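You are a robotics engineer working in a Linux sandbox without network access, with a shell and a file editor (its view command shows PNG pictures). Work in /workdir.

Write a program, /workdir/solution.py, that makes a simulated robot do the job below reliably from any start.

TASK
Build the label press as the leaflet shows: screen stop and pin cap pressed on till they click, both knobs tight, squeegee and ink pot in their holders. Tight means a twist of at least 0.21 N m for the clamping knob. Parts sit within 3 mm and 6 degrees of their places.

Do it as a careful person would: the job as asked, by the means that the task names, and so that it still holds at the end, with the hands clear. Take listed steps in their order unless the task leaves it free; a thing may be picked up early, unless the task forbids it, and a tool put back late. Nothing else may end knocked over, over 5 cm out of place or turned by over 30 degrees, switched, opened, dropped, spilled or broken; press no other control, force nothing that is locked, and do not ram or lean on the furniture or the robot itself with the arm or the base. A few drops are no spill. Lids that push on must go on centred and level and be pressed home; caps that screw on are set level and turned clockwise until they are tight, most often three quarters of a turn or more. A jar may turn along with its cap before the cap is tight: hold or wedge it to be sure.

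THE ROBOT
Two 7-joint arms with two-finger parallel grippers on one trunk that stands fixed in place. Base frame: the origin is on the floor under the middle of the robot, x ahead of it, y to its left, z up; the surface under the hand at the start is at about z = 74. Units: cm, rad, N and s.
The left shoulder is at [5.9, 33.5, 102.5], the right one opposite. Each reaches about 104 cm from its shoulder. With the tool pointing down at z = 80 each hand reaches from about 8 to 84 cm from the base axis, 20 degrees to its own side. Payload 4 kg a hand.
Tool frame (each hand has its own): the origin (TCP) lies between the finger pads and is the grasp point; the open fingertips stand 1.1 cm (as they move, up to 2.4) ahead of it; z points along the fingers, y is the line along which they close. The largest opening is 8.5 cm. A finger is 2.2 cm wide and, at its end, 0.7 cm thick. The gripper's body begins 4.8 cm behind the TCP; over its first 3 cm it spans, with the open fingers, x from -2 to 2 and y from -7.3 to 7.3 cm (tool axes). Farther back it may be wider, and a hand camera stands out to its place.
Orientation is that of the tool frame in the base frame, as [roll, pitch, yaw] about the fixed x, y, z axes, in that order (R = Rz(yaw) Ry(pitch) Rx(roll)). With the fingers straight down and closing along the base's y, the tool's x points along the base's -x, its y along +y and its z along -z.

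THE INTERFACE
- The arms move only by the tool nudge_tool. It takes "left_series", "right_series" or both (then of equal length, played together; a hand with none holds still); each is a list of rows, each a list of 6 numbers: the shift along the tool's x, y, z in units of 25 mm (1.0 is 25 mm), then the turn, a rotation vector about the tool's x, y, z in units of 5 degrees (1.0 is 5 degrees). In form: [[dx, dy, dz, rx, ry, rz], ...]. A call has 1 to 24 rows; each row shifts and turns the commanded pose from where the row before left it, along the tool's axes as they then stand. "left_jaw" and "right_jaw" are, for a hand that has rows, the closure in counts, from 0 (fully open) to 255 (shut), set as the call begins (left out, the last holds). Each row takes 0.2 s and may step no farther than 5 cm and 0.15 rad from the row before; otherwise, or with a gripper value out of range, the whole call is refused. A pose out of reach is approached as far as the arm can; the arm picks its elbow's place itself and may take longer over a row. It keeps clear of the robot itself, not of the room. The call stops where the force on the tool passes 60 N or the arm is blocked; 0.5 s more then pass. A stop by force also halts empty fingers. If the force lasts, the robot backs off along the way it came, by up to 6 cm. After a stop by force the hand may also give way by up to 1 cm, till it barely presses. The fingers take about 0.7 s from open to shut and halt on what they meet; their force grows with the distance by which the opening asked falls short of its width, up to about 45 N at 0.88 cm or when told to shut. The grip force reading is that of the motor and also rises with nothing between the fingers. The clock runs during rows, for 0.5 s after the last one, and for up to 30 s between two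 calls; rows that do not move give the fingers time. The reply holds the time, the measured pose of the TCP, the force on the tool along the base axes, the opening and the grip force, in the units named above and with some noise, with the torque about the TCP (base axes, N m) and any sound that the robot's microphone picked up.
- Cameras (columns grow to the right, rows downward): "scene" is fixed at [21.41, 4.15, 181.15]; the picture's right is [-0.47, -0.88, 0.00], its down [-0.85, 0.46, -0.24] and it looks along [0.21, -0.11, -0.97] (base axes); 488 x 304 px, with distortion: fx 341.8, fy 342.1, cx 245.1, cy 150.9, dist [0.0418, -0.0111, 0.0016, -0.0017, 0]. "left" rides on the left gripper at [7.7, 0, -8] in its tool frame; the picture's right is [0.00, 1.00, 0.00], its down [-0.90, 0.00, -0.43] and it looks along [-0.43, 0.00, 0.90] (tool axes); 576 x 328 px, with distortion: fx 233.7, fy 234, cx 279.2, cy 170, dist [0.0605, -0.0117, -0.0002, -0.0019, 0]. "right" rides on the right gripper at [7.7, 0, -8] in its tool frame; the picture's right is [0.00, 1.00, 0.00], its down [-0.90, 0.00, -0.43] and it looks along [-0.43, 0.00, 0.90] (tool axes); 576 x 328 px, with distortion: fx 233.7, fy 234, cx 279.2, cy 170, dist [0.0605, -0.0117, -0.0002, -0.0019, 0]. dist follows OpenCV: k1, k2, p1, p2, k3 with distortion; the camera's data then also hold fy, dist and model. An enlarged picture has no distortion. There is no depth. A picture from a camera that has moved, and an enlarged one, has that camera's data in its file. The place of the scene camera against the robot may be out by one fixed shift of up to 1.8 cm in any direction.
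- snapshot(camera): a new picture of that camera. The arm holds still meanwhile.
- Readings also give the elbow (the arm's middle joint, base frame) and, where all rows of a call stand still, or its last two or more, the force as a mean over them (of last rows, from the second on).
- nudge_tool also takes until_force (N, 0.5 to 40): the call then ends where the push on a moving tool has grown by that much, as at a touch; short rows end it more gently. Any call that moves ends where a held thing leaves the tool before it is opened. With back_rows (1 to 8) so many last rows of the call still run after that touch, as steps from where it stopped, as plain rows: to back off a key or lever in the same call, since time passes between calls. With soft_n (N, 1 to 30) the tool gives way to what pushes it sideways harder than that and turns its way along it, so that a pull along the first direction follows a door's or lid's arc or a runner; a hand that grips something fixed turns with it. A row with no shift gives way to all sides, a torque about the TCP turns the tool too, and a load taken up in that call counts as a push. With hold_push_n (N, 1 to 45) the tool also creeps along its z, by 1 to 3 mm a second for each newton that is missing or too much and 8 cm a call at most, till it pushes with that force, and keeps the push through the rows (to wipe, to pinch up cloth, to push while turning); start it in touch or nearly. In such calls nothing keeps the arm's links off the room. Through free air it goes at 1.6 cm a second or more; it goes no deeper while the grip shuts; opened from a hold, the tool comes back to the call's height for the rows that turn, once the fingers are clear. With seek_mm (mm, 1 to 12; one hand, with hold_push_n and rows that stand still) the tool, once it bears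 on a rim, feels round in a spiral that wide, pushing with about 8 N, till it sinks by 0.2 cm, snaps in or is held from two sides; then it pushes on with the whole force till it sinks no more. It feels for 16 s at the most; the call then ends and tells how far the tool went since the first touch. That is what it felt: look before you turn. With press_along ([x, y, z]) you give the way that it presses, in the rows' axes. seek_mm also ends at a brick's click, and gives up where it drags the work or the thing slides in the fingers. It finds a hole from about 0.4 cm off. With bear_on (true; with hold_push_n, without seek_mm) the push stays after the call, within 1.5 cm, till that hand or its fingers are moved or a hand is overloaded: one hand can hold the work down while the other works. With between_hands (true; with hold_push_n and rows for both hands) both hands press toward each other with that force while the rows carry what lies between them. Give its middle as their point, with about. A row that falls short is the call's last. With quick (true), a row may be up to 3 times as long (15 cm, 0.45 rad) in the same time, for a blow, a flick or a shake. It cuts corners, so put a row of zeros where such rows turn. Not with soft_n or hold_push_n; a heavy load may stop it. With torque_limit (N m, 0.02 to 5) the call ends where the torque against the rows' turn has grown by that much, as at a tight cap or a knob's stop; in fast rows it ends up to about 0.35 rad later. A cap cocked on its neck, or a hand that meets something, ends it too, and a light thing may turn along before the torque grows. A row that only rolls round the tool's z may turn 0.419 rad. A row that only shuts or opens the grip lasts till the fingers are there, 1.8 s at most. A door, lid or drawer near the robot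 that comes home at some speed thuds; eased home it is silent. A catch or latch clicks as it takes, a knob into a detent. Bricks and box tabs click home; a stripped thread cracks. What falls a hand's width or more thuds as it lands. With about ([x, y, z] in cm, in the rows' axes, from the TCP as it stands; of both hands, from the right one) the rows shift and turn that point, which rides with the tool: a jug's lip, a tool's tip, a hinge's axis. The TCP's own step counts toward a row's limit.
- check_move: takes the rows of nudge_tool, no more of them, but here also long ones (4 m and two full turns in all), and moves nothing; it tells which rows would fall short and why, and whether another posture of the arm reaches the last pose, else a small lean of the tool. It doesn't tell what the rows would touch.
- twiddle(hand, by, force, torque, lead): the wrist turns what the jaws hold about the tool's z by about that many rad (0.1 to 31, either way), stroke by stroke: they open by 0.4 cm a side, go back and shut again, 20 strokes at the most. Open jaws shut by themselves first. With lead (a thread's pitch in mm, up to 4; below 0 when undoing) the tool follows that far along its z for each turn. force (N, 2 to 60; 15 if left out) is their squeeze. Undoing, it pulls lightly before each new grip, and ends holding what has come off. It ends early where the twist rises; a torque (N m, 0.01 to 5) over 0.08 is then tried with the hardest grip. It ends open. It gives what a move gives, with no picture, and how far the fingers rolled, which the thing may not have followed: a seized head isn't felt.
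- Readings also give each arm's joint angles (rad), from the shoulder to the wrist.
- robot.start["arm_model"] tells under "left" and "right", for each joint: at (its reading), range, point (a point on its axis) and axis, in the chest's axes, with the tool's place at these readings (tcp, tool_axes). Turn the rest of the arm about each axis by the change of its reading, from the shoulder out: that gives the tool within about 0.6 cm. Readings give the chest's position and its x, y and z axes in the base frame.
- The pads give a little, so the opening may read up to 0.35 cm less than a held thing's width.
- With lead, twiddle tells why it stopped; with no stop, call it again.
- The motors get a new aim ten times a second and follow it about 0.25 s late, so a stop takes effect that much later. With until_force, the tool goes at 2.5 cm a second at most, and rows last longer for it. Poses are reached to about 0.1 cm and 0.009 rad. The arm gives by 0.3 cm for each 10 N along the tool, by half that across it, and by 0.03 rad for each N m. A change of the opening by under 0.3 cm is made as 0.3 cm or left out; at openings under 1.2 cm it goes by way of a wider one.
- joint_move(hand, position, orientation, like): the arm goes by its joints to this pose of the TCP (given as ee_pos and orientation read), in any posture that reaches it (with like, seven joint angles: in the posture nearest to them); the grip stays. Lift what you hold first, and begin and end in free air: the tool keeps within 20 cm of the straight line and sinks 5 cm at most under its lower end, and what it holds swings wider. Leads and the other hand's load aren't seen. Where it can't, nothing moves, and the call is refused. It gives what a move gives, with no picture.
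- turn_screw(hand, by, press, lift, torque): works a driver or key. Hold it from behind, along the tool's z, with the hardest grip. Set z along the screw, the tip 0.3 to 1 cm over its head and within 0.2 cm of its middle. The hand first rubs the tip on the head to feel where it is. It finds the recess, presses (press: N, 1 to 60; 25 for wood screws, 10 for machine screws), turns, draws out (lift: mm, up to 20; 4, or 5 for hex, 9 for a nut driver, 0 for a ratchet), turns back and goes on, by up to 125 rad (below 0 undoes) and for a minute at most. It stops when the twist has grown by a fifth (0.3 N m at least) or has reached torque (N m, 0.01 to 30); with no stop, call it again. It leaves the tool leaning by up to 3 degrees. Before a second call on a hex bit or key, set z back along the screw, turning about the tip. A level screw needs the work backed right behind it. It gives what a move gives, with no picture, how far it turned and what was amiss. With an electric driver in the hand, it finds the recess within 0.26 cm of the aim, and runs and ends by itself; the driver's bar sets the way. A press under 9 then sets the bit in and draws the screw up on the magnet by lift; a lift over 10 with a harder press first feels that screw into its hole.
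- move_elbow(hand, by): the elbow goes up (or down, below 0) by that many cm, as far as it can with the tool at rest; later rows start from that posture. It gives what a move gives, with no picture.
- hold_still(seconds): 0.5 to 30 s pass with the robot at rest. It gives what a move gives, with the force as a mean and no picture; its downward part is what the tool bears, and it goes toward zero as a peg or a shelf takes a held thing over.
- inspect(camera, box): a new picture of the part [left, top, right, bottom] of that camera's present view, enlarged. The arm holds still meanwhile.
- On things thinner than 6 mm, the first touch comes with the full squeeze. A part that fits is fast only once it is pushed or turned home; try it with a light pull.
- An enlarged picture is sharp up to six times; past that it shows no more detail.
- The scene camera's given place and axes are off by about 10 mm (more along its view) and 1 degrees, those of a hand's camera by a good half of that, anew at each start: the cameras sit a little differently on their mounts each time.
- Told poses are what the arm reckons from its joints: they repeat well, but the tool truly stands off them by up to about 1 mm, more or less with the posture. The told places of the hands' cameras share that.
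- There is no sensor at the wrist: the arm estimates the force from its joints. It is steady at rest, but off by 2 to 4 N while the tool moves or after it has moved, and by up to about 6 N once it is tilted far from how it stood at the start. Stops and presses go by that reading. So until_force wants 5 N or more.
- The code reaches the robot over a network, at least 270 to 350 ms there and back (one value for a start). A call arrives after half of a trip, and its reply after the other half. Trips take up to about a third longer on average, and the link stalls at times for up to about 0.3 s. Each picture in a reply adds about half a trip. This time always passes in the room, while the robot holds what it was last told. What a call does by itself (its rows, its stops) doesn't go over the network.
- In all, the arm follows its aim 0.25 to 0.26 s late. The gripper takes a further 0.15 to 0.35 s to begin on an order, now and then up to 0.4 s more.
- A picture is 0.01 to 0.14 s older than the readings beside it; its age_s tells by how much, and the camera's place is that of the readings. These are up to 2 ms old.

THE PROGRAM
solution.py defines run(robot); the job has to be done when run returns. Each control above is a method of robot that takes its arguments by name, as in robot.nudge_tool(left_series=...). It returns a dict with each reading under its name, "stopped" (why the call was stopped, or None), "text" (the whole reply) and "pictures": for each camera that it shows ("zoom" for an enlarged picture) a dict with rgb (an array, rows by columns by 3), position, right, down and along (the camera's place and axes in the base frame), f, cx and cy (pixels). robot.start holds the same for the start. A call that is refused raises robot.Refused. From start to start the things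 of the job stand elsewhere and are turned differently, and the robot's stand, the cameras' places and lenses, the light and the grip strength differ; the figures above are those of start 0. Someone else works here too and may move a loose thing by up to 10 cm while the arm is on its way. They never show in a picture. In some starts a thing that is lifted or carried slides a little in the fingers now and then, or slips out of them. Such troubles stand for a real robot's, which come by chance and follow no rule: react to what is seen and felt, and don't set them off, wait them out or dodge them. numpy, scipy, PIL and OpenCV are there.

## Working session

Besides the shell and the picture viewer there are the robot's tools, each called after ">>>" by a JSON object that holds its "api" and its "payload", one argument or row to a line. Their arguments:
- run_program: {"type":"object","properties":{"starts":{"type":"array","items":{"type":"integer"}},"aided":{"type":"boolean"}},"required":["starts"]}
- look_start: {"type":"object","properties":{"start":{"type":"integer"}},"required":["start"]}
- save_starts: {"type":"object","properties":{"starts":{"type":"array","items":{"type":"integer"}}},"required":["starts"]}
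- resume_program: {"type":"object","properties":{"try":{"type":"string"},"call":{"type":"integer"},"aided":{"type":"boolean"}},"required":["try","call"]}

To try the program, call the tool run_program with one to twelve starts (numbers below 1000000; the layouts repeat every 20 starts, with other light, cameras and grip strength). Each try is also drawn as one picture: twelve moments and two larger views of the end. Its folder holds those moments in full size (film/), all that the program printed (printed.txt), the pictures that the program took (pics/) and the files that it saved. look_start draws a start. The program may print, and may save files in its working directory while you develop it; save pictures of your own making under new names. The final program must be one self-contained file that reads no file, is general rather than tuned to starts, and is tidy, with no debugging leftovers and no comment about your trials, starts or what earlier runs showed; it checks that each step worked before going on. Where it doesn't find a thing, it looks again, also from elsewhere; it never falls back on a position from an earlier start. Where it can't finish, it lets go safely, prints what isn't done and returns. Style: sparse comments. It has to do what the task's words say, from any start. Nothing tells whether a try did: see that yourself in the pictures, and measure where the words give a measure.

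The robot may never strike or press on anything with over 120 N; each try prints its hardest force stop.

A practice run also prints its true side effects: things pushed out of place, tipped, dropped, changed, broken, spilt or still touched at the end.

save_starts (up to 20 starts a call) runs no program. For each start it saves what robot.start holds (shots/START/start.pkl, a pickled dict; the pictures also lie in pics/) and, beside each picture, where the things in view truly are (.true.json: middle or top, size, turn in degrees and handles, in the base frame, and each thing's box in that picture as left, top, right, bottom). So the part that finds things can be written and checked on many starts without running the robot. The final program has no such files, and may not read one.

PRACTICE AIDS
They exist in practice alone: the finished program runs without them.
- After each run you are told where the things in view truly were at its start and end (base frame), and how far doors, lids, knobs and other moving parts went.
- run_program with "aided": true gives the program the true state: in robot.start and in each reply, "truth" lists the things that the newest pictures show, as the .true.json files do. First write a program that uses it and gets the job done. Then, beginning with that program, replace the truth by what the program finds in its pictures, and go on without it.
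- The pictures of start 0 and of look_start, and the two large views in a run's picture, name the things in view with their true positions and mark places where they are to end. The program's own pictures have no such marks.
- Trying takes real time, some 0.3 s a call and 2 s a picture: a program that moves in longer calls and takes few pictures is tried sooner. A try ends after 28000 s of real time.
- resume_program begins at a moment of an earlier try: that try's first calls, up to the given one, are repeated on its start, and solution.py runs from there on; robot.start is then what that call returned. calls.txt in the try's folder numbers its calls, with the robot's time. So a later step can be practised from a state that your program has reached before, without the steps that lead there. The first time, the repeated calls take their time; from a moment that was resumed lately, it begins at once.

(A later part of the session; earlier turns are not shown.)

```bash
cd /workdir; cat src/g_move.py src/b_models.py; cat dev/rec.py
```

```text
# ---------------------------------------------------------------- taking things and setting them down

IN_HAND = np.array([0.12, 0.05, 0.08, 0.012, 0.03, 0.012])


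class Handler(Scene):
    def relook(self, hand, thing):
        """Refits a loose thing from close by, and tells whether it is still there."""
        view, shape = hand.picture(thing.corners, 2.0), thing.shape
        others = self.near(thing.mid, 10, [thing])
        canvas = Canvas(view, thing.mid, 7, top=self.top)
        level = (thing.kind.alike[:, :3, :3] @ thing.kind.rests[0][2, :3] @ thing.T[2, :3]).max() > 0.999
        prior = FLAT if level or thing.cradled else LYING
        step = np.clip(0.3 / shape.radius, 0.02, 0.1)
        fits = [refine(shape, T, [view], prior, others=others)
                for T in (thing.T, snap(shape, thing.T, view, 0.8, turns=(-step, 0, step), density=9, others=others, level=True))]
        colours = [canvas.judge(shape, fit.T)[0] for fit in fits]
        fit, colour = max(zip(fits, colours), key=lambda pair: 2 * pair[0].support + pair[1])
        note("relook", thing.name, gap(thing.T, fit.T).round(2), round(fit.support, 2), round(colour, 2))  #dev
        if fit.support < 0.2 or fit.support + 0.5 * colour < 0.42:
            return False
        thing.T = mouth_first(fit.T, view) if thing.kind is CAP else fit.T
        return True

    def pick(self, planner, plan):
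        thing, hand = planner.thing, plan.hand
        before = thing.T
        hand.travel(shifted(before @ plan.grasp, Z * HOVER), OPEN, [before @ plan.grasp])
        if not self.relook(hand, thing):
            self.forget(thing)
            self.observe(hand, 24)
            raise Moved(f"the {thing.name} is no longer where it lay")
        tool = thing.T @ plan.grasp
        spares = [s for s in (2.4, 1.6, 0.9) if all(planner.room(shifted(tool, Z * h), plan.width + s, 0.05 * s) for h in (0, 1.5, 3.5))]
        if not spares or norm(gap(before, thing.T)[3:]) > 0.3:
            raise Moved(f"the {thing.name} lies otherwise than was thought")
        hand.check(hand.line(shifted(tool, Z * (thing.corners[:, 2].max() + 4 - tool[2, 3])), jaw=plan.width + spares[0], rest=2))
        reply = hand.line(tool, until_force=9)
        if reply["stopped"] or not hand.at(tool, 0.35):
            hand.line(shifted(hand.T, Z * HOVER))
            raise Trouble(f"the fingers met something on their way to the {thing.name}")
        hand.set_jaw(0)
        if not -0.65 < hand.opening - plan.width < 0.35:
            hand.set_jaw(plan.width + spares[0])
            hand.line(shifted(hand.T, Z * HOVER))
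            self.forget(thing)
            raise Trouble(f"the fingers missed the {thing.name}")
        self.things.remove(thing)
        hand.held, hand.grip, hand.width, thing.cradled = thing, inv(plan.grasp), hand.opening, False
        hand.check(hand.line(shifted(hand.T, Z * 2), step=1))
        hand.check(hand.line(shifted(hand.T, Z * (HOVER - 2)), step=2.5))
        self.regard(hand, [hand.picture(hand.load, 1.0)])

    def regard(self, hand, views):
        """Finds how the held thing sits in the fingers. The hand's own view comes last."""
        hand.check()
        shape, tool = hand.held.shape, views[-1].tool
        T = tool @ hand.grip
        about = tool @ frame([0, 0, fingertip(hand.width) - 0.8])
        others = self.near(apply(T, shape.mid), 4, [hand.held]) + views[-1].screens * (len(views) > 1)
        step = min(0.05, 0.2 / shape.radius)
        slides = np.array(list(itertools.product(span(1.2, 0.15), span(1.05, 0.15) + 0.45, span(9 * step, step))))
        poses = about @ np.array([frame([x, 0, z], rot(Y * a)) for x, z, a in slides]) @ inv(about) @ T
        slid = best_of(shape, poses, T, views, others, 11, 0.05 * np.linalg.norm(slides * (1, 1, 4), axis=1))
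        fits = [refine(shape, T, views, IN_HAND, FINE + FINE[-3:], others, about=about),
                refine(shape, slid, views, IN_HAND * (1.5, 1, 1.5, 1, 1.5, 1), FINE + FINE[-3:], others, about=about)]
        canvas = Canvas(views[-1], about[:3, 3], 8)
        merits = [fit.support + 0.3 * canvas.judge(shape, fit.T)[0] - 0.1 * norm(gap(T, fit.T)[:3]) for fit in fits]
        note("regard", hand.held.name, *[(gap(np.eye(4), inv(about) @ f.T @ inv(T) @ about).round(2), round(f.support, 2), round(m, 2)) for f, m in zip(fits, merits)])  #dev
        fit = fits[int(merits[1] > merits[0] + 0.04)]
        hand.grip = inv(tool) @ fit.T
        return fit

    def let_go(self, hand, spare, away=Z * HOVER):
        """Opens the fingers and draws them away. The thing is known where it was left."""
        thing, hand.held = hand.held, None
        thing.T = hand.T @ hand.grip
        hand.set_jaw(hand.width + 0.25 + spare)
        self.things.append(thing)
        hand.line(shifted(hand.T, unit(away) * 2), step=1)
        hand.line(shifted(hand.T, away - unit(away) * 2), step=2.5)
        return thing

    def set_down(self, hand, target):
        tool = target @ inv(hand.grip)
        hand.travel(shifted(tool, Z * 3), then=[tool])
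        self.regard(hand, [hand.picture(hand.load, 1.0)])
        tool = target @ inv(hand.grip)
        hand.check(hand.line(shifted(tool, Z * 1.0), step=2))
        hand.push(shifted(tool, -Z * 0.15), 6)
        thing = self.let_go(hand, 0.9)
        thing.T = frame([*thing.T[:2, 3], target[2, 3]], target[:3, :3])

    def fetch(self, kind, way, finishers):
        """Takes a part, regripping it on the table where need be, so that it can go along the way."""
        for _ in range(8):
            planner = Planner(self, self.locate(kind))
            plan = planner.plan(way, finishers)
            try:
                self.pick(planner, plan)
                if plan.final:
                    return plan
                self.set_down(plan.hand, plan.target)
            except Moved as trouble:
                print(trouble)
            except Trouble:
                self.shun(plan)
                raise
        raise Trouble(f"the {kind.name} could not be taken")

    def shun(self, plan):
        """Makes this grasp, and those near it, less welcome from now on."""
        kind, hand, j = plan.key
        G = grasps_of(kind)[0]
        for k in np.flatnonzero(np.trace(G[:, :3, :3] @ G[j, :3, :3].T, axis1=1, axis2=2) > 2.85):
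            self.bans[kind, hand, k] = self.bans.get((kind, hand, k), 0) + 1.5

    def unload(self, hand):
        """Leaves the hand empty and clear of the work."""
        if hand.held and hand.opening > hand.width - 0.45:
            hand.line(shifted(hand.T, Z * 4), step=1, until_force=15)
            planner = Planner(self, hand.held)
            hand.held.T = hand.T @ hand.grip
            for target in planner.refuges(hand)[:3]:
                try:
                    return self.set_down(hand, target)
                except Dropped:
                    break
                except Trouble:
                    continue
            else:
                hand.push(shifted(hand.T, -Z * (hand.load[:, 2].min() - self.level)), 6)
                self.upset.add(hand.held.kind)
                self.forget(self.let_go(hand, 0.9))
        if hand.held:
            self.upset.add(hand.held.kind)
            self.hints.append(hand.load.mean(0))
            hand.held = None


# ---------------------------------------------------------------- the parts
# Each part's frame has the axes that the base has once the part is fitted: x to the right, y to the back.

ALONG_X = frame(R=np.c_[Y, Z, X])
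PLATE = 0.8
HINGE_Y, HINGE_Z = 10.5, 6.6


def base_shape():
    s = Shape(0.3).prism(oblong(22.96, 26.56, 1.2), 0, 0.75, foot=0, side=0, paint="teal")
    sockets = [(oblong(3.82, 3.82, 0.45, (0, -3.2)), oblong(3.08, 3.08, 0, (0, -3.2)), 2.55),
               (oblong(2.46, 6.68, 0.35, (-9.3, -5)), oblong(1.88, 6.12, 0, (-9.3, -5)), 3.75),
               (circle(1.01, 24, (0, -10.7)), circle(0.62, 24, (0, -10.7)), 2.36),
               (circle(2.28, 32, (8.9, -5)), circle(1.99, 32, (8.9, -5)), 1.94)]
    sockets += [(oblong(2.25, 3.84, 0.35, (x, HINGE_Y)), oblong(1.68, 3.28, 0, (x, HINGE_Y)), 2.55) for x in (-5.35, 5.35)]
    for outer, inner, z in sockets:
        s.prism(outer, 0.75, z - 0.12, foot=0.3, top=0, side=0.5, paint="teal")
        s.rim(outer, z - 0.04, weight=0.5).rim(inner, z - 0.12)
    s.prism(oblong(5.96, 7.38, 0, (0, 8.59)), 0.75, 5.26, foot=0.3, paint="teal")
    s.prism(oblong(5.96, 0.38, 0, (0, 12.09)), 5.26, 6.62, foot=0.3, paint="teal")
    return s.prism(oblong(5.96, 0.28, 0, (0, 5.04)), 5.26, 5.6, foot=0, top=0.5, paint="teal").done()


def stop_shape():
    s = Shape(0.12).prism(circle(0.6, 24), 0.06, 1.6, top=0, foot=-1, side=0.6, paint="steel")
    s.prism(circle(0.95, 24), 1.6, 4.72, side=0.5, paint="steel")
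    return s.prism(circle(0.95, 24), 4.72, 5.27, foot=0, top=-1.5, side=4, paint="black").done()


def post_shape():
    return Shape(0.15).prism(oblong(2.96, 2.96), 0, 3.98, foot=0.5, paint="steel").done()


def platen_shape():
    s = Shape(0.2).prism(oblong(5.6, 10.0, 0.8), 1.03, 1.98, paint="white")
    return s.prism(oblong(3.8, 3.8, 0.4), 0, 1.03, top=0, foot=0.5, side=0.5, paint="white").done()


def block_shape():
    arch = circle(1.6, 32, (0, 5.8))[:17]
    s = Shape(0.15).prism(np.r_[[[-1.6, 0], [1.6, 0]], arch], -0.8, 0.8, ALONG_X, paint="orange")
    for face in (1, -1):
        s.rim(circle(0.46, 20, (0, 5.8)), face * 0.8, ALONG_X, face)
    return s.done()


def head_shape():
    s = Shape(0.2).prism(oblong(8.94, 5.18, 0, (0, -2.59)), 0, 0.8, foot=0.3, paint="metal")
    s.prism(circle(1.3, 32, (0, 1.3)), -4.47, 4.47, ALONG_X, paint="metal")
    for side in (1, -1):
        s.rim(circle(0.4, 24, (0, 1.3)), side * 4.47, ALONG_X, side)
        s.prism(circle(0.26, 12, (3 * side, -3.5)), 0.8, 3.33, foot=0, top=-2, side=3, paint="metal")
    return s.done()


def pin_shape():
    s = Shape(0.15).prism(circle(0.39, 24), 0, 13.3, ALONG_X, foot=0, top=0, paint="metal")
    s.prism(circle(0.39, 24), 13.3, 13.68, ALONG_X, foot=0, top=-1, side=0.5, paint="metal", taper=circle(0.3, 24))
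    return s.prism(circle(1.14, 24), -1.9, 0, ALONG_X, side=2, paint="red").done()


def cap_shape():
    s = Shape(0.12).prism(circle(1.15, 6), 0.04, 2.16, ALONG_X, paint="red")
    s.rim(circle(0.42, 6), 0.12, ALONG_X, -1)
    return s.rim(circle(1.16, 6), 1.25, ALONG_X, weight=0.0).done()


def screen_shape():
    s = Shape(0.3).prism(oblong(11.96, 16.54, 1.62, (0, -1.7)), 0, 1.4, foot=0.3, solid=False)
    s.rim(oblong(8.8, 13.4, 0, (0, -1.7)), 1.4)
    for w, d, at in ((1.56, 13.4, (5.2, -1.7)), (1.56, 13.4, (-5.2, -1.7)), (10.8, 1.56, (0, 5.8)), (10.8, 1.56, (0, -9.2))):
        s.prism(oblong(w, d, 0, at), 0, 1.38, top=0, foot=0, side=0, paint="metal")
    s.prism(oblong(8.8, 13.4, 0, (0, -1.7)), 0.02, 0.08, top=0, foot=0, side=0, paint="pink")
    s.prism(oblong(9, 3.43, 0, (0, 8.285)), 0, 0.4, foot=0, side=0, paint="metal")
    for x in (3, -3):
        s.rim(circle(0.375, 20, (x, 8.6)), 0.4, weight=2)
    return s.done()


def bar_shape():
    s = Shape(0.15).prism(oblong(9, 2.2), 0, 1.1, foot=0.7, paint="blue")
    for x in (3, -3):
        s.rim(circle(0.37, 20, (x, 0)), 1.1).rim(circle(0.37, 20, (x, 0)), 0, face=-1)
    return s.done()


def knob_shape():
    lobes = circle(1, 40) * (1.39 + 0.108 * np.cos(np.arange(40) * math.pi / 4))[:, None]
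    s = Shape(0.15).prism(lobes, 1.07, 2.15, top=-1, paint="black")
    s.prism(lobes, 2.15, 2.3, taper=0.87 * lobes, foot=0, top=0.5, side=0, paint="black")
    return s.prism(circle(0.68, 20), 0, 1.07, top=0, paint="brass").done()


def pot_shape():
    s = Shape(0.2).prism(circle(1.9), 0, 2.67, top=0, foot=0.5, paint="white")
    return s.prism(circle(1.99), 2.67, 3.96, foot=0.2, paint="white").done()


def squeegee_shape():
    s = Shape(0.15).prism(oblong(5.98, 4.6, 0.3, (0, 4.1)), -0.75, 0.75, ALONG_X, top=-0.5, foot=-0.5, side=-0.5, paint="wood")
    s.prism(oblong(5.4, 4.0, 0, (0, 4.1)), -0.9, 0.9, ALONG_X, top=0, foot=0, side=0, paint="wood")
    return s.prism(oblong(0.6, 6.0), 0, 1.8, paint="green").done()


def stand_shape():
    s = Shape(0.15).prism(oblong(3.2, 5.6, 0.8), 0, 0.4, foot=0.3, paint="white")
    s.prism(circle(1.04, 24), 0.4, 1.9, top=0, foot=0.3, paint="white")
    return s.rim(circle(1.04, 24), 2.02).rim(circle(0.64, 24), 1.9).done()


def cradle_shape():
    s = Shape(0.2).prism(oblong(11.0, 3.4, 0.8), 0, 0.4, foot=0.3, paint="white")
    for x in (-3.6, 3.6):
        s.prism(oblong(0.8, 1.6, 0, (x, 0)), 0.4, 2.7, top=0, foot=0, side=0.3, paint="white")
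    return s.done()


def leaflet_shape():
    board = frame(R=rot(-X * rad(28)))
    s = Shape(0.8).prism(oblong(42, 0.3, 0, (0, 0.15)), 0, 29.7, board, paint="white")
    return s.prism(np.array([[0, 0], [19.3, 0], [11, 20]]), -21.4, 21.4, ALONG_X, top=0, foot=0, side=0).done()


def turns(axis, n):
    return [spin(axis * 2 * math.pi * k / n) for k in range(n)]


class Kind:
    """A sort of thing: its shape, the side that is up as it comes, the turns that leave it alike, where to grip it."""

    def __init__(self, name, shape, up=Z, alike=(np.eye(4),), pinches=(), count=1):
        self.name, self.shape, self.alike, self.pinches, self.count = name, shape, np.array(alike), pinches, count
        self.paints = {paint for _, _, paint in shape.solids if paint}
        self.rests = [self.rest(up)]

    def rest(self, up):
        """The pose when it lies on the level z = 0 with its middle over the origin."""
        R = upright(np.array(up, float))
        return frame([*-(R @ self.shape.mid)[:2], -(self.shape.corners @ R[2]).min()], R)

    def period(self, rest):
        up = rest[2, :3]
        return 2 * math.pi / sum(norm(S[:3, :3] @ up - up) < 0.02 for S in self.alike)

    def all_rests(self):
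        """Every way that it can lie, the usual one first."""
        hulls = [ConvexHull(P) for _, P, _ in self.shape.solids]
        centre = np.average([h.points.mean(0) for h in hulls], 0, [h.volume for h in hulls])
        planes, ups = hull_planes(self.shape.corners), [self.rests[0][2, :3]]
        depth = -(planes[:, :3] @ centre + planes[:, 3])
        for k in depth.argsort():
            n = planes[k, :3]
            stable = (planes[:, :3] @ (centre + n * depth[k]) + planes[:, 3]).max() < 1e-3
            if stable and (self.alike[:, :3, :3] @ -n @ np.array(ups).T).max() < math.cos(rad(20)):
                ups.append(-n)
        return [self.rest(up) for up in ups]


# A pinch: its middle, the line along which the fingers close, its width, the most and least that the tips pass the middle.
BASE = Kind("base", base_shape())
STOP = Kind("screen stop", stop_shape(), X, turns(Z, 24), [((0, 0, 4.0), X, 1.9, 0.75, 0.0)])
POST = Kind("platen post", post_shape(), Z, turns(Z, 4), [((0, 0, 3.0), X, 3.0, 0.85, 0.1)])
PLATEN = Kind("platen", platen_shape(), Z, turns(Z, 2), [((0, 0, 1.5), X, 5.6, 0.85, 0.1)])
BLOCK = Kind("hinge block", block_shape(), Z, turns(Z, 2),
             [((0, 0, 5.6), X, 1.6, 0.7, 0.2), ((0, 0, 4.8), Y, 3.2, 0.75, -0.25)], 2)
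HEAD = Kind("press head", head_shape(), Z, pinches=[((0, -3.5, 2.4), X, 6.5, 1.2, 0.7)])
PIN = Kind("hinge pin", pin_shape(), unit([-0.056, 0, 1]), turns(X, 24), [((-1.35, 0, 0), Y, 2.2, 1.0, 0.25)])
CAP = Kind("pin cap", cap_shape(), Z, turns(X, 6), [((1.45, 0, 0), Y, 2.3, 0.8, 0.05), ((1.45, 0, 0), Z, 2.0, 0.8, 0.05)])
SCREEN = Kind("screen", screen_shape(), Z,
              pinches=[((0, 5.8, 0.9), Y, 1.6, 0.3, 0.3)] + [((x, -0.5, 0.9), X, 1.6, 0.6, 0.6) for x in (-5.2, 5.2)])
BAR = Kind("clamp bar", bar_shape(), Z, turns(Z, 2), [((0, 0, 0.55), Y, 2.2, 0.3, 0.05), ((0, 0, 0.55), Z, 1.1, 0.8, 0.05)])
KNOB = Kind("knob", knob_shape(), Z, turns(Z, 5), [((0.1, 0, 1.65), X, 2.8, 0.5, 0.0)], 2)
POT = Kind("ink pot", pot_shape(), Z, turns(Z, 24), [((0, 0, 3.0), X, 4.0, 1.2, 0.45)])
SQUEEGEE = Kind("squeegee", squeegee_shape(), X, turns(Z, 2), [((0, 0, 5.0), Y, 6.0, 0.7, -0.3)])
STAND = Kind("stand", stand_shape(), Z, turns(Z, 2))
CRADLE = Kind("cradle", cradle_shape(), Z, turns(Z, 2))
LEAFLET = Kind("leaflet", leaflet_shape())
PIN_IN_CRADLE = frame([-5.15, 0, 2.4])
FULL_CRADLE = Kind("pin in its cradle", Shape().add(CRADLE.shape, np.eye(4)).add(PIN.shape, PIN_IN_CRADLE).done())
PARTS = STOP, POST, PLATEN, BLOCK, HEAD, PIN, CAP, SCREEN, BAR, KNOB, POT, SQUEEGEE


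class Thing:
    def __init__(self, kind, T):
        self.kind, self.name, self.shape, self.T = kind, kind.name, kind.shape, T
        self.fitted, self.cradled, self.quality = False, False, 0.0

    @property
    def mid(self):
        return apply(self.T, self.shape.mid)

    @property
    def corners(self):
        return apply(self.T, self.shape.corners)


# ---- development recorder
import pickle as _pickle, time as _time, traceback as _tb
np.set_printoptions(precision=3,suppress=True,linewidth=200)
_trace=open('trace.txt','w'); _job=[None]; _rec=[None]
import re as _re
def note(*a):
    print(_re.sub(r' +',' ',_re.sub(r'np.float(64|32)\(([^)]*)\)|array',r'\2',' '.join(map(str,a)))),file=_trace,flush=True)
class Rec:
    def __init__(s,robot):
        s._r=robot; s.start=robot.start; s.Refused=robot.Refused; s.log=[('start',{},s._strip(robot.start))]; s.n=0; s.t0=_time.time(); s.wait=0; s.now=robot.start['t']; s.marks={}
    def _strip(s,rep):
        rep=dict(rep)
        rep['pictures']={c:{**p,'rgb':cv2.imencode('.png',p['rgb'])[1]} for c,p in rep.get('pictures',{}).items()}
        return rep
    def __getattr__(s,name):
        f=getattr(s._r,name)
        def g(**kw):
            t=_time.time()
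            try: rep=f(**kw)
            except s.Refused as e:
                s.log.append((name,kw,str(e))); note('   # REFUSED',name,e); raise
            s.wait+=_time.time()-t
            s.n+=1; s.log.append((name,kw,s._strip(rep))); s.now=rep.get('t',s.now)
            show(s.n,name,kw,rep)
            j=_job[0]
            if j is not None and name in('inspect','snapshot'):
                s.marks[len(s.log)-1]=dict(n=s.n,things=[(t.name,t.T.copy(),t.fitted) for t in j.things],fix={h.name:h.fix.copy() for h in j.hands},tint={h.name:h.tint for h in j.hands},offset={h.name:h.offset.copy() for h in j.hands},held={h.name:(h.held.name,h.grip.copy()) for h in j.hands if h.held},mount={h.name:h.mount for h in j.hands},level=j.level,top=j.top)
            return rep
        return g
    def save(s):
        _pickle.dump(s.log,open('log.pkl','wb')); _pickle.dump(s.marks,open('marks.pkl','wb')); print('# real %.0f s, waiting %.0f s; robot %.0f s'%(_time.time()-s.t0,s.wait,s.now))
def show(n,name,kw,rep):
    if name=='check_move':
        if 'short' in rep['text']: note('   #',n,'check',rep['text'][:260])
        return
    if name in('inspect','snapshot'): note('   #',n,name[:4],kw.get('camera'),kw.get('box','')); return
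    hs=[h for h in('left','right') if h+'_series' in kw or kw.get('hand')==h]
    o={k:(np.round(v,2).tolist() if not isinstance(v,(str,bool)) else v) for k,v in kw.items() if 'series' not in k and k not in('hand','like','position','orientation')}
    known=('t:','left_','right_','chest','left joints','right joints')
    extra=[l for l in rep['text'].split('\n') if not l.startswith(known)]
    extra=[_re.sub(r'; the commanded pose now lies.*','',_re.sub(r'(left|right) joints allow.*','',l)).replace('the force on the tool changed by as much as was asked','TOUCH') for l in extra]
    note('   #',n,rep['t'],name[:5],*[f"{h[0]}{len(kw.get(h+'_series',[]))} {rep[h+'_ee_pos']} F{rep[h+'_force']} w{rep[h+'_opening']}" for h in hs],o or '',' | '.join(extra)[:400])
import os as _os
_named={}
def _names(robot):
    d={'robot':robot}
    for k,v in list(globals().items()):
        if isinstance(v,Kind): d['K'+k]=v; d['S'+k]=v.shape
        if isinstance(v,type) and v.__module__==Kind.__module__: d['C'+v.__name__]=v
    return d
class _P(_pickle.Pickler):
    def persistent_id(s,o): return s.ids.get(id(o))
class _U(_pickle.Unpickler):
    def persistent_load(s,k): return s.names[k]
def checkpoint(job):
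    r=_rec[0]; note('CHECKPOINT',r.n)
    with open('state_%d.pkl'%r.n,'wb') as f:
        p=_P(f); p.ids={id(v):k for k,v in _names(job.robot).items()}
        firsts=[h.first for h in job.hands]
        for h in job.hands: h.first=None
        p.dump(job)
        for h,v in zip(job.hands,firsts): h.first=v
def _peek(robot,path):
    u=_U(open(path,'rb')); u.names=_names(robot); return u.load()
def _load(robot,path):
    u=_U(open(path,'rb')); u.names=_names(robot); job=u.load(); job.state.update(robot.start); _job[0]=job
    
    for h in job.hands: h.mean=h.told; h.usual=getattr(h,'usual',np.zeros(3))
    job.snaps=getattr(job,'snaps',0)
    fresh=seats()
    for a,b in zip(fresh,job.seats): a.thing=b.thing; a.done=getattr(b,"done",b.thing is not None)
    job.seats=fresh
    _rec[0].n=int(path.split('_')[-1][:-4]); return job
_print=print
def print(*a,**k):
    _print(*a,**k)
    if 'file' not in k: _print('PRINT',*a,file=_trace,flush=True)
_init=Scene.__init__
def _init2(s,robot):
    _init(s,robot); _job[0]=s
Scene.__init__=_init2
_run=run
def run(robot):
    r=_rec[0]=Rec(robot)
    global Job,real
    if 'RESUME' in globals() and robot.start['t']>0:
        import glob
        def fits(f):
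            try: j=_peek(r,f)
            except Exception: return False
            return all(norm(np.subtract(j.state[k],robot.start[k]))<0.08 for k in('left_ee_pos','right_ee_pos')) and abs(j.state['t']-robot.start['t'])<8
        path=next(f for f in sorted(glob.glob('/workdir/runs/*/state_*.pkl'),reverse=True) if fits(f)); note('RESUMED',path)
        job=_load(r,path); real=Job; Job=lambda robot:job
        if 'AFTER' in globals(): AFTER(job)
    try: _run(r)
    except Exception: print(_tb.format_exc())
    finally: r.save()
```

```bash
cd /workdir; cat src/c_fit.py src/c_hunt.py
```

```text
# ---------------------------------------------------------------- fitting shapes to pictures

class View:
    """One picture as a pinhole image. fix is the camera's true place against its told one."""

    def __init__(self, pic, fix=None, tint=None):
        self.K = np.array([[pic["f"], 0, pic["cx"]], [0, pic.get("fy", pic["f"]), pic["cy"]], [0, 0, 1.0]])
        self.rgb = np.ascontiguousarray(pic["rgb"])
        h, w = self.rgb.shape[:2]
        self.valid = np.ones((h, w), bool)
        if pic.get("dist") is not None:
            u, v = cv2.initUndistortRectifyMap(self.K, np.array(pic["dist"], float), None, self.K, (w, h), cv2.CV_32F)
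            self.rgb = cv2.remap(self.rgb, u, v, cv2.INTER_CUBIC, borderMode=cv2.BORDER_REPLICATE)
            self.valid = (u > 2) & (u < w - 3) & (v > 2) & (v < h - 3)
        axes = np.c_[pic["right"], pic["down"], pic["along"]]
        self.told = frame(pic["position"], Rotation.from_matrix(axes).as_matrix())
        self.fix = np.eye(4) if fix is None else fix
        self.tint, self.mount, self.fingers = tint, np.eye(4), []
        self.develop()

    def develop(self):
        self.f, (self.h, self.w) = self.K[0, 0], self.rgb.shape[:2]
        light = np.log(cv2.GaussianBlur(self.rgb.astype(np.float32), (0, 0), 0.7) + 30)
        grey = light.mean(2, keepdims=True)
        self.image = np.ascontiguousarray(0.58 * grey + 1.5 * (light - grey))

    def coarse(self, point, density):
        """The same view, shrunk to about so many pixels a cm at this point."""
        view = copy.copy(self)
        s = min(1.0, density * apply(inv(self.T), point)[2] / self.f)
        size = round(self.w * s), round(self.h * s)
        sx, sy = size[0] / self.w, size[1] / self.h
        view.K = np.array([[sx, 0, sx / 2 - 0.5], [0, sy, sy / 2 - 0.5], [0, 0, 1]]) @ self.K
        view.rgb = cv2.resize(self.rgb, size, interpolation=cv2.INTER_AREA)
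        view.valid = cv2.resize(np.uint8(self.valid), size, interpolation=cv2.INTER_NEAREST) > 0
        view.develop()
        gx, gy = (cv2.Sobel(view.image, -1, *d, scale=1 / 8) for d in ((1, 0), (0, 1)))
        g = np.array([((gx * math.cos(a) + gy * math.sin(a)) ** 2).sum(2) for a in np.arange(8) * math.pi / 8])
        view.edges = g / (g + 0.035 ** 2) * (g / (g + np.roll(g, 4, 0) + 1e-9)) ** 2
        return view

    def slide(self, shape, T, reach, others=()):
        """For each shift of up to reach pixels, how much of the shape's edges the coarse picture shows; and their sum."""
        k = self.visible(shape, T, others, 260)
        _, uv, normal = self.lines(shape, T, k)
        way = np.round(np.arctan2(normal[:, 1], normal[:, 0]) * 8 / math.pi).astype(int) % 8
        edges = np.pad(self.edges, ((0, 0), (reach, reach), (reach, reach)), constant_values=0.1)
        windows = np.lib.stride_tricks.sliding_window_view(edges, (2 * reach + 1,) * 2, (1, 2))
        return np.tensordot(shape.weight[k], windows[(way, *self.cells(uv))], 1), shape.weight[k].sum() + 1e-6

    @property
    def T(self):
        return self.told @ self.fix

    @property
    def tool(self):
        return self.told @ inv(self.mount)

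    @property
    def screens(self):
        return [(shape, self.tool) for shape in self.fingers]

    @property
    def eye(self):
        return self.T[:3, 3]

    def pixels(self, P):
        C = apply(inv(self.T), P)
        return (C / np.maximum(C[..., 2:], 1e-3)) @ self.K[:2].T

    def cells(self, uv):
        return (np.clip(uv[..., 1] + 0.5, 0, self.h - 1).astype(int), np.clip(uv[..., 0] + 0.5, 0, self.w - 1).astype(int))

    def inside(self, uv):
        return ((uv > 3) & (uv < (self.w - 4, self.h - 4))).all(-1) & self.valid[self.cells(uv)]

    def on_level(self, uv, z):
        uv = np.asarray(uv, float)
        d = np.concatenate([uv, np.ones(uv.shape[:-1] + (1,))], -1) @ np.linalg.inv(self.K).T @ self.T[:3, :3].T
        return self.eye + d * ((z - self.eye[2]) / np.minimum(d[..., 2], -1e-3))[..., None]

    def open_to(self, P, others=()):
        free = self.inside(self.pixels(P))
        for shape, T in [*self.screens, *others]:
            k = np.flatnonzero(free)
            free[k] = ~shape.hides(apply(inv(T), P[k]), apply(inv(T), self.eye), 0.05)
        return free

    def visible(self, shape, T, others=(), most=700):
        eye = apply(inv(T), self.eye)
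        k = shape.facing(eye)
        k = k[self.open_to(apply(T, shape.P[k]), others)]
        k = k[~shape.hides(shape.P[k], eye)]
        return k[np.linspace(0, len(k) - 1, most).astype(int)] if len(k) > most else k

    def lines(self, shape, T, k):
        """Where the edge points k fall in the picture, and the normals of their edges there."""
        P = apply(T, shape.P[k])
        uv = self.pixels(P)
        along = unit(self.pixels(P + 0.01 * shape.tangent[k] @ T[:3, :3].T) - uv)
        return P, uv, np.c_[-along[:, 1], along[:, 0]]

    def steps(self, uv, normal, reach):
        """The strength of the picture's edges along each normal, from -reach to reach pixels."""
        s = np.arange(-reach - 1, reach + 2, dtype=np.float32)
        total = 0
        for side in (-2.0, 0.0, 2.0):
            at = (uv + side * np.c_[normal[:, 1], -normal[:, 0]])[:, None] + s[:, None] * normal[:, None]
            total = total + cv2.remap(self.image, at.astype(np.float32), None, cv2.INTER_LINEAR,
                                      borderMode=cv2.BORDER_REPLICATE)
        return np.linalg.norm(total[:, 2:] - total[:, :-2], axis=2) / 6

    def match(self, uv, normal, spread):
        """For each point the offset to the likeliest edge near it, and how clear that edge is."""
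        reach = int(min(2.5 * spread.max() + 2, 45))
        g = self.steps(uv, normal, reach)
        a, b, c = g[:, :-2], g[:, 1:-1], g[:, 2:]
        s = np.arange(1 - reach, reach)
        clear = np.where((b > a) & (b >= c), b * b / (b * b + EDGE ** 2), 0)
        k = (clear * (b + 0.01) ** 0.3 * np.exp(-0.5 * (s / spread[:, None]) ** 2)).argmax(1)
        i = np.arange(len(k))
        a, b, c = a[i, k], b[i, k], c[i, k]
        return s[k] + 0.5 * (a - c) / np.minimum(a - 2 * b + c, -1e-9) * (clear[i, k] > 0), clear[i, k]

    def pull(self, shape, T, k, spread, aim=None):
        """Residuals in cm, their weights, and how they change as the shape or the camera moves."""
        P, uv, normal = self.lines(shape, T, k)
        C = apply(inv(self.T), P)
        scale = self.f / C[:, 2]
        spread = np.maximum(spread * scale, 0.9)
        offset, clear = self.match(uv, normal, spread) if aim is None else (((aim - uv) * normal).sum(1), 1)
        g = np.c_[normal, -(normal * C[:, :2]).sum(1) / C[:, 2]]
        world = g @ self.T[:3, :3].T
        near = 1 / (1 + (offset / (0.7 * spread)) ** 2) ** 2
        return (offset / scale, shape.weight[k] * clear * near, np.c_[world, np.cross(P - T[:3, 3], world)],
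                -np.c_[g, np.cross(C, g)])


EDGE = 0.014
POINT_ERROR = 0.06
SWELL = 0.03  # how far outlines may seem to stand out, or in, as a whole
FINE = 0.12, 0.08, 0.05, 0.04, 0.03, 0.03
FLAT = np.array([2.0, 2.0, 0.02, 0.002, 0.002, 0.5])
LYING = np.array([2.0, 2.0, 0.05, 0.05, 0.05, 0.5])


class Fit:
    def __init__(self, T, support, count, sigma):
        self.T, self.support, self.count, self.sigma = T, support, count, sigma


def refine(shape, T0, views, prior=FLAT, spreads=(0.3, 0.2, 0.12, 0.07, 0.04, 0.03, 0.03), others=(), start=None,
           about=None):
    """The pose near T0 at which the shape's edges lie on those of the pictures; prior holds in the frame about."""
    T = T0 if start is None else start
    about = frame(apply(T0, shape.mid)) if about is None else about
    B = np.kron(np.eye(2), about[:3, :3].T)
    B[:3, 3:] = about[:3, :3].T @ np.cross(np.eye(3), about[:3, 3] - T0[:3, 3]).T
    stiff = B.T @ np.diag(1 / np.square(prior)) @ B
    seen = None
    for n, spread in enumerate(spreads):
        if n % 3 == 0:
            seen = [v.visible(shape, T, others) for v in views]
        H, b, got, total = np.pad(stiff, (0, 1)), np.r_[stiff @ gap(T, T0), 0], 0.0, 1e-6
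        H[6, 6] = 1 / SWELL ** 2
        for v, k in zip(views, seen):
            if len(k) > 3:
                r, w, J, _ = v.pull(shape, T, k, spread)
                got, total = got + w.sum(), total + shape.weight[k].sum()
                J = np.c_[J, shape.outward(k, apply(inv(T), v.eye), J[:, :3] @ T[:3, :3])]
                w = w / max(POINT_ERROR, spread) ** 2
                H, b = H + J.T @ (J * w[:, None]), b + J.T @ (w * r)
        T = nudged(T, np.linalg.solve(H, b)[:6])
    return Fit(T, got / total, total, np.sqrt(np.diag(np.linalg.inv(H))))


def snap(shape, T, view, reach=2.5, depths=(0,), turns=(0,), density=5, others=(), level=False):
    """The pose within reach of T, across the view or on its level, at which the edges agree best."""
    mid = apply(T, shape.mid)
    small = view.coarse(mid, density)
    scale = small.f / apply(inv(view.T), mid)[2]
    n, best = math.ceil(reach * scale), (-1, T)
    for depth, turn in itertools.product(depths, turns):
        P = frame(mid + unit(mid - view.eye) * depth, rot(Z * turn)) @ shifted(T, -mid)
        score, total = small.slide(shape, P, n, others)
        v, u = np.unravel_index(score.argmax(), score.shape)
        if score[v, u] / total > best[0]:
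            shift = view.T[:3, :2] @ (u - n, v - n) / scale
            best = score[v, u] / total, shifted(P, view.on_level(view.pixels(mid + shift), mid[2]) - mid if level else shift)
    return best[1]


def best_of(shape, poses, middle, views, others=(), density=10, penalties=0):
    """Of these poses, all much like middle, the one whose edges the pictures show best."""
    score, total = 0, 1e-6
    for view in views:
        small = view.coarse(apply(middle, shape.mid), density)
        k = small.visible(shape, middle, others, 200)
        uv, ahead = (small.pixels(P @ poses[:, :3, :3].transpose(0, 2, 1) + poses[:, None, :3, 3])
                     for P in (shape.P[k], shape.P[k] + 0.01 * shape.tangent[k]))
        way = np.round(np.arctan2(*(ahead - uv).T[::-1]).T * 8 / math.pi + 4).astype(int) % 8
        score = score + np.where(small.inside(uv), small.edges[(way, *small.cells(uv))], 0.1) @ shape.weight[k]
        total += shape.weight[k].sum()
    return poses[(score / total - penalties).argmax()]


def settle(shape, T, views, prior, reach, others=(), about=None, turns=(np.eye(4),)):
    """Refines from T, and from the best of the shifts along T's axes that reach lists, and takes the better."""
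    shifts = np.array(list(itertools.product(*reach)))
    poses = T @ (np.array([frame(shift) for shift in shifts]) @ np.array(turns)[:, None]).reshape(-1, 4, 4)
    found = best_of(shape, poses, T, views, others, 10, np.tile(0.06 * np.linalg.norm(shifts, axis=1), len(turns)))
    stay, moved = (refine(shape, frame(T[:3, 3], P[:3, :3]), views, prior, (0.15, *FINE), others, P, about) for P in (T, found))
    return moved if moved.support > stay.support + 0.03 else stay


def span(reach, step=0.1):
    return np.arange(-round(reach / step), round(reach / step) + 1) * step


def calibrate(shape, T, views):
    """Moves the views' common fix and the shape together until all the views agree."""
    fix = views[0].fix
    loose = np.array([1, 1, 1, 0.03, 0.03, 0.03])
    alone = [refine(shape, snap(shape, T, v, 3, np.arange(-2, 2.1, 0.5), np.radians([-1.5, 0, 1.5])), [v], loose,
                    np.geomspace(0.35, 0.05, 15)) for v in views]
    seen = [v.visible(shape, fit.T) for v, fit in zip(views, alone)]
    aims = [v.pixels(apply(fit.T, shape.P[k])) for v, k, fit in zip(views, seen, alone)]
    stiff = np.diag(1 / np.square([9, 9, 0.5, 0.003, 0.003, 9, 0.6, 0.6, 0.6, 0.012, 0.012, 0.012]))
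    for spread in (9, 9, *np.geomspace(0.12, 0.04, 9)):
        level = frame([*T[:2, 3], TABLE], rot(Z * heading(T)))
        H, b, got, total = stiff.copy(), stiff @ np.r_[gap(T, level), -gap(np.eye(4), fix)], 0.0, 1e-6
        for v, k, aim, fit in zip(views, seen, aims, alone):
            if len(k) > 3:
                r, w, J, Jc = v.pull(shape, T, k, spread, aim if spread > 1 else None)
                got, total = got + w.sum(), total + shape.weight[k].sum()
                J, w = np.c_[J, Jc], w / POINT_ERROR ** 2 * (fit.support ** 4 if spread > 1 else 1)
                H, b = H + J.T @ (J * w[:, None]), b + J.T @ (w * r)
        d = np.linalg.solve(H, b)
        T = nudged(T, d[:6])
        fix[:] = fix @ frame(d[6:9], rot(d[9:]))
    return Fit(T, got / total, total, np.sqrt(np.diag(np.linalg.inv(H))))


# ---------------------------------------------------------------- finding things

# Against the table's colour: the ends of a line in (red - blue, green - purple), its width, the range of brightness.
PAINTS = {
    "table": ((-0.03, 0), (0.03, 0), 0.045, -1.0, 0.4),
    "wood": ((0.14, 0), (0.27, 0.01), 0.04, -0.8, 0.3),
    "white": ((-0.24, -0.035), (-0.4, -0.06), 0.045, -0.1, 1.2),
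    "metal": ((-0.17, -0.025), (-0.43, -0.07), 0.045, -0.9, 1.5),
    "steel": ((-0.2, -0.03), (0.1, 0.01), 0.045, -1.8, -0.4),
    "black": ((-0.1, -0.02), (-0.42, -0.07), 0.06, -3.0, -0.5),
    "brass": ((0.2, 0.03), (0.7, 0.2), 0.1, -1.5, 0.6),
    "orange": ((0.55, -0.06), (1.6, 0.2), 0.1, -2.0, 0.5),
    "red": ((0.4, -0.3), (1.0, -0.56), 0.11, -2.0, 0.5),
    "pink": ((-0.25, -0.17), (0.0, -0.6), 0.07, -1.0, 0.9),
    "blue": ((-0.85, -0.15), (-1.6, -0.08), 0.11, -2.0, 0.4),
    "green": ((-0.46, 0.42), (-0.58, 0.68), 0.1, -1.5, 0.4),
    "teal": ((-0.51, 0.04), (-0.7, 0.24), 0.055, -2.5, 0.3),
}


def tones(rgb):
    r, g, b = np.log(cv2.GaussianBlur(rgb.astype(np.float32), (0, 0), 0.6) + 6).transpose(2, 0, 1)
    return (r + g + b) / 3, np.dstack([r - b, g - (r + b) / 2])


def table_tint(views):
    """The table's colour in this camera: the warmest one that fills much of the pictures."""
    tint = np.vstack([tones(cv2.blur(v.rgb, (3, 3)))[1][v.valid] for v in views])
    counts, rb, g = np.histogram2d(*tint.T, [np.arange(-0.2, 1.1, 0.02), np.arange(-0.2, 0.35, 0.02)])
    counts = cv2.GaussianBlur(counts, (0, 0), 1.2)
    i, j = np.nonzero((counts == cv2.dilate(counts, np.ones((5, 5)))) & (counts > 0.15 * counts.max()))
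    return np.array([rb[i[-1]], g[j[-1]]]) + 0.01


class Canvas:
    """A coarse picture, and how well each pixel suits each paint. Pixels of known things count for nothing."""

    def __init__(self, view, point, density, known=(), top=None):
        self.full, self.view, tint = view, view.coarse(point, density), view.tint
        light, colour = tones(self.view.rgb)
        plain = np.linalg.norm(colour - tint, axis=2) < 0.09
        if plain.mean() > 0.06:
            tint, level = np.median(colour[plain], 0), np.median(light[plain])
        else:
            level = np.median(light) + 0.4
        light, colour = light - level, colour - tint
        self.suits = {}
        for paint, (a, b, width, dark, bright) in PAINTS.items():
            way = np.subtract(b, a)
            off = colour - a - np.clip((colour - a) @ way / (way @ way), 0, 1)[..., None] * way
            miss = (off * off).sum(2) / width ** 2 + (light - np.clip(light, dark, bright)) ** 2 / 0.15 ** 2
            self.suits[paint] = np.exp(-0.5 * miss).astype(np.float32)
        self.suits["steel"] = np.maximum(0.7 * self.suits["steel"], self.suits["metal"])
        self.ground = np.maximum(self.suits["table"], self.suits["teal"])
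        self.free = self.view.valid.copy()
        if top is not None:
            P = self.view.on_level(np.dstack(np.mgrid[:self.view.h, :self.view.w][::-1]), TABLE)
            self.free &= (P[..., :2] @ top[:, :2].T + top[:, 2]).max(2) < -0.5
        for shape, T in [*view.screens, *known]:
            self.cover(shape, T)

    def draw(self, shape, T, corner=(0, 0), size=None):
        """A mask for each paint of the shape."""
        labels = np.zeros(size or self.free.shape, np.uint8)
        paints = [None, *{paint: 0 for _, _, paint in shape.solids}]
        eye = apply(inv(T), self.view.eye)
        for _, P, paint in sorted(shape.solids, key=lambda solid: -norm(solid[1].mean(0) - eye)):
            uv = np.clip(self.view.pixels(apply(T, P)) - corner, -4000, 4000)
            cv2.fillConvexPoly(labels, cv2.convexHull(np.int32(uv * 8)), paints.index(paint, 1), shift=3)
        return {paint: labels == k for k, paint in enumerate(paints) if k}

    def outline(self, shape, T):
        return np.any(list(self.draw(shape, T).values()), 0)

    def shows(self, shape, T, others):
        """The pixels at which no other body stands before this one."""
        v, u = np.nonzero(self.outline(shape, T))
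        rays = self.view.on_level(np.c_[u, v], self.view.eye[2] - 100) - self.view.eye
        eye, rays = apply(inv(T), self.view.eye), rays @ T[:3, :3]
        depth = np.ones(len(u))
        for planes, _, _ in shape.solids:
            b = rays @ planes[:, :3].T
            t = -(planes[:, :3] @ eye + planes[:, 3]) / np.where(np.abs(b) < 1e-9, 1e-9, b)
            enter, leave = np.where(b < 0, t, 0).max(1), np.where(b < 0, 1, t).min(1)
            depth = np.where(enter < leave, np.minimum(depth, enter), depth)
        mask = np.zeros(self.free.shape, bool)
        mask[v, u] = (depth < 1) & self.view.open_to(apply(T, eye + rays * depth[:, None] - 0.15 * unit(rays)), others)
        return mask

    def cover(self, shape, T, margin=1):
        if apply(inv(self.view.T) @ T, shape.corners)[:, 2].max() > 1:
            self.free &= cv2.dilate(np.uint8(self.outline(shape, T)), np.ones((2 * margin + 1,) * 2)) == 0

    def gain(self, paint):
        ground = self.suits["table"] if paint == "teal" else self.ground
        return np.float32((self.suits[paint] - (1 - self.suits[paint]) * (0.3 + 0.7 * ground)) * self.free)

    def scale(self, point):
        return self.view.f / apply(inv(self.view.T), point)[2]

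    def judge(self, shape, T):
        """How well the colours agree where the shape shows, that area in square cm, and its share of the whole."""
        masks = self.draw(shape, T)
        shown = sum((m & self.free).sum() for m in masks.values()) + 1e-6
        whole = sum(m.sum() for m in masks.values()) / max(self.view.inside(self.view.pixels(apply(T, shape.P))).mean(), 0.01)
        gain = sum(self.gain(paint)[m].sum() for paint, m in masks.items() if paint)
        return gain / shown, shown / self.scale(apply(T, shape.mid)) ** 2, shown / (whole + 1e-6)

    def guesses(self, kind, rest, level, uv, reach):
        """The poses of this rest, with their middles within reach pixels of uv, that suit the colours best."""
        shape, view = kind.shape, self.view
        height = level + apply(rest, shape.mid)[2]
        spot = view.on_level(uv, height)
        half = int(shape.radius * self.scale(spot) * 1.3) + 2
        corner = np.int32(uv) - half
        pad = half + reach
        gains = {paint: np.pad(self.gain(paint), pad)[corner[1] + half:, corner[0] + half:][:2 * pad + 1, :2 * pad + 1]
                 for paint in kind.paints}
        period, found = kind.period(rest), []
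        for yaw in np.linspace(0, period, math.ceil(period / np.clip(1.0 / shape.radius, 0.07, 0.3)), endpoint=False):
            T = frame([*spot[:2], level], rot(Z * yaw)) @ rest
            masks = self.draw(shape, T, corner, (2 * half + 1,) * 2)
            score = sum(cv2.matchTemplate(gains[paint], np.float32(masks[paint]), cv2.TM_CCORR) for paint in kind.paints)
            v, u = np.unravel_index(score.argmax(), score.shape)
            there = view.on_level(np.add(uv, (u - reach, v - reach)), height)
            found.append((score[v, u] / self.scale(spot) ** 2, shifted(T, there - spot)))
        scores = [score for score, _ in found]
        peaks = [f for k, f in enumerate(found) if scores[k] >= max(scores[k - 1], scores[(k + 1) % len(found)])]
        return sorted(peaks, key=lambda f: -f[0])[:4]

    def identify(self, kinds, blob, levels, upset=(), others=()):
        """The thing that explains most of this blob, or None."""
        v, u = np.nonzero(blob & self.free)
        if len(u) < 12:
            return None
        uv, reach = ((u.min() + u.max()) // 2, (v.min() + v.max()) // 2), int(max(np.ptp(u), np.ptp(v)) // 2 + 6)
        scale = self.scale(self.view.on_level(uv, levels[0]))
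        near = (cv2.dilate(np.uint8(blob), np.ones((11, 11))) > 0) & self.free
        area = {paint: suits[near].sum() / scale ** 2 for paint, suits in self.suits.items()}
        guesses = [(score, T, kind, rest)
                   for kind in kinds if all(area[p] > 0.3 for p in kind.paints - {"brass", "black", "wood", "pink", "white"})
                   for rest in (kind.all_rests if kind in upset else kind.rests) for level in levels
                   for score, T in self.guesses(kind, rest, level, uv, reach)]
        guesses.sort(key=lambda g: -g[0])
        best, merit = None, 0.0
        for score, T, kind, rest in guesses[:16]:
            if score < max(0.5 * guesses[0][0], 0.6):
                break
            step, prior = np.clip(0.35 / kind.shape.radius, 0.025, 0.12), FLAT if np.allclose(rest, kind.rests[0]) else LYING
            for start in (T, snap(kind.shape, T, self.full, 0.6, turns=(-step, 0, step), density=8, others=others, level=True)):
                fit = refine(kind.shape, start, [self.full], prior, others=others)
                colour, shown, share = self.judge(kind.shape, fit.T)
                worth = shown * colour + 3 * math.sqrt(shown) * (fit.support - 0.3)
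                if colour > 0.3 and fit.support > 0.15 and share > 0.6 and worth > merit:
                    best, merit = Thing(kind, fit.T), worth
                    best.quality = colour + fit.support
        return best

    def blobs(self, level, least=1.2):
        """Patches that nothing known accounts for."""
        strange = cv2.morphologyEx(np.uint8((self.ground < 0.15) & self.free), cv2.MORPH_OPEN, np.ones((3, 3)))
        count, labels, stats, middles = cv2.connectedComponentsWithStats(cv2.morphologyEx(strange, cv2.MORPH_CLOSE, np.ones((3, 3))))
        return [labels == k for k in np.argsort(-stats[:, cv2.CC_STAT_AREA])
                if k and stats[k, cv2.CC_STAT_AREA] > least * self.scale(self.view.on_level(middles[k], level)) ** 2]

    def footprint(self, blob, level):
        """Points round the blob at this level."""
        return self.view.on_level(cv2.convexHull(cv2.findNonZero(np.uint8(blob)))[:, 0], level)


def find_base(view, kind=BASE):
    below = view.on_level((view.w / 2, view.h / 2), TABLE)
    canvas = Canvas(view, below, 3)
    teal = cv2.morphologyEx(np.uint8((canvas.suits["teal"] > 0.3) & canvas.free), cv2.MORPH_OPEN, np.ones((5, 5)))
    count, _, stats, middles = cv2.connectedComponentsWithStats(teal)
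    if count < 2:
        return None
    uv = np.int32(middles[1 + stats[1:, cv2.CC_STAT_AREA].argmax()])
    fits = []
    for score, T in canvas.guesses(kind, shifted(np.eye(4), -kind.shape.mid * (1, 1, 0)), TABLE, uv, 24):
        if score > 150:
            T = snap(kind.shape, T, view, 2, np.arange(-1.5, 2, 0.75), np.radians([-3, -1.5, 0, 1.5, 3]))
            fits.append(refine(kind.shape, T, [view], np.array([1, 1, 1, 0.02, 0.02, 0.05]), np.geomspace(0.4, 0.1, 9)))
    return max(fits, key=lambda fit: fit.support, default=None)


GRID = np.dstack(np.mgrid[0:131, -110:91, 74:75][..., 0]).astype(float)


def survey_map(views):
    """For each cell of GRID: 1 where bare table was seen, -1 where only other things, else 0."""
    cells = np.zeros(GRID.shape[:2], np.float32)
    for view in views:
        canvas = Canvas(view, view.on_level((view.w / 2, view.h / 2), TABLE), 9)
        bare = cv2.morphologyEx(np.uint8(canvas.suits["table"] > 0.4), cv2.MORPH_OPEN, np.ones((5, 5)))
        _, labels, stats, _ = cv2.connectedComponentsWithStats(bare)
        bare = (bare > 0) & (stats[labels, cv2.CC_STAT_AREA] > 0.15 * stats[1:, cv2.CC_STAT_AREA].max(initial=0))
        uv = canvas.view.pixels(GRID)
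        at = canvas.view.cells(uv)
        seen = canvas.view.inside(uv) & canvas.free[at]
        cells[seen & (cells == 0)] = -1
        cells[seen & bare[at]] = 1
    return cells


def find_leaflet(cells, views):
    """The leaflet stands where a long strip without table has table before it and at both ends."""
    best, T = 0.45, None
    for yaw in np.radians(np.arange(-140, -39, 2)):
        x, y = np.moveaxis(np.dstack(np.mgrid[-27:28, -27:28]) @ rot(Z * yaw)[:2, :2], 2, 0)
        board = (abs(x) < 20) & (y > 0.3) & (y < 7)
        front, ends = (abs(x) < 21) & (y < -0.3) & (y > -4), (abs(x) > 22) & (abs(x) < 25.5) & (y > -1) & (y < 5)
        mask = front / front.sum() + ends / ends.sum() - 2 * board / board.sum()
        score = cv2.filter2D(cells, -1, np.float32(mask / 4), borderType=cv2.BORDER_CONSTANT)
        if score.max() > best:
            best, T = score.max(), frame(GRID[np.unravel_index(score.argmax(), score.shape)], rot(Z * yaw))
    return None if T is None else refine(LEAFLET.shape, T, views, np.array([1, 1, 0.02, 0.002, 0.002, 0.03]), (1, 0.8, 0.6, 0.4, 0.3)).T


def mouth_seen(T, view):
    """Whether the end of the cap that faces the camera is the one with the hole; None if neither end shows."""
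    eye = apply(inv(T), view.eye)
    x = 0.04 if eye[0] < 1.1 else 2.16
    spots = [apply(T, np.c_[np.full(12, x), circle(r, 12)]) for r in (0.2, 0.7)]
    if abs(unit(eye - (x, 0, 0))[0]) < 0.22 or view.open_to(np.vstack(spots)).mean() < 0.8:
        return None
    red = cv2.GaussianBlur(view.rgb[..., 0].astype(np.float32), (0, 0), 1) + 6
    middle, face = (np.median(red[view.cells(view.pixels(P))]) for P in spots)
    note("mouth", x, round(middle / face, 2), round(unit(eye - (x, 0, 0))[0], 2))  #dev
    return middle < 0.8 * face


def mouth_first(T, view):
    """The cap's pose, turned end for end if the picture says so."""
    seen = mouth_seen(T, view)
    if seen is None or seen == (apply(inv(T), view.eye)[0] < 1.1):
        return T
    return T @ frame([2.2, 0, 0], rot(Z * math.pi))
```

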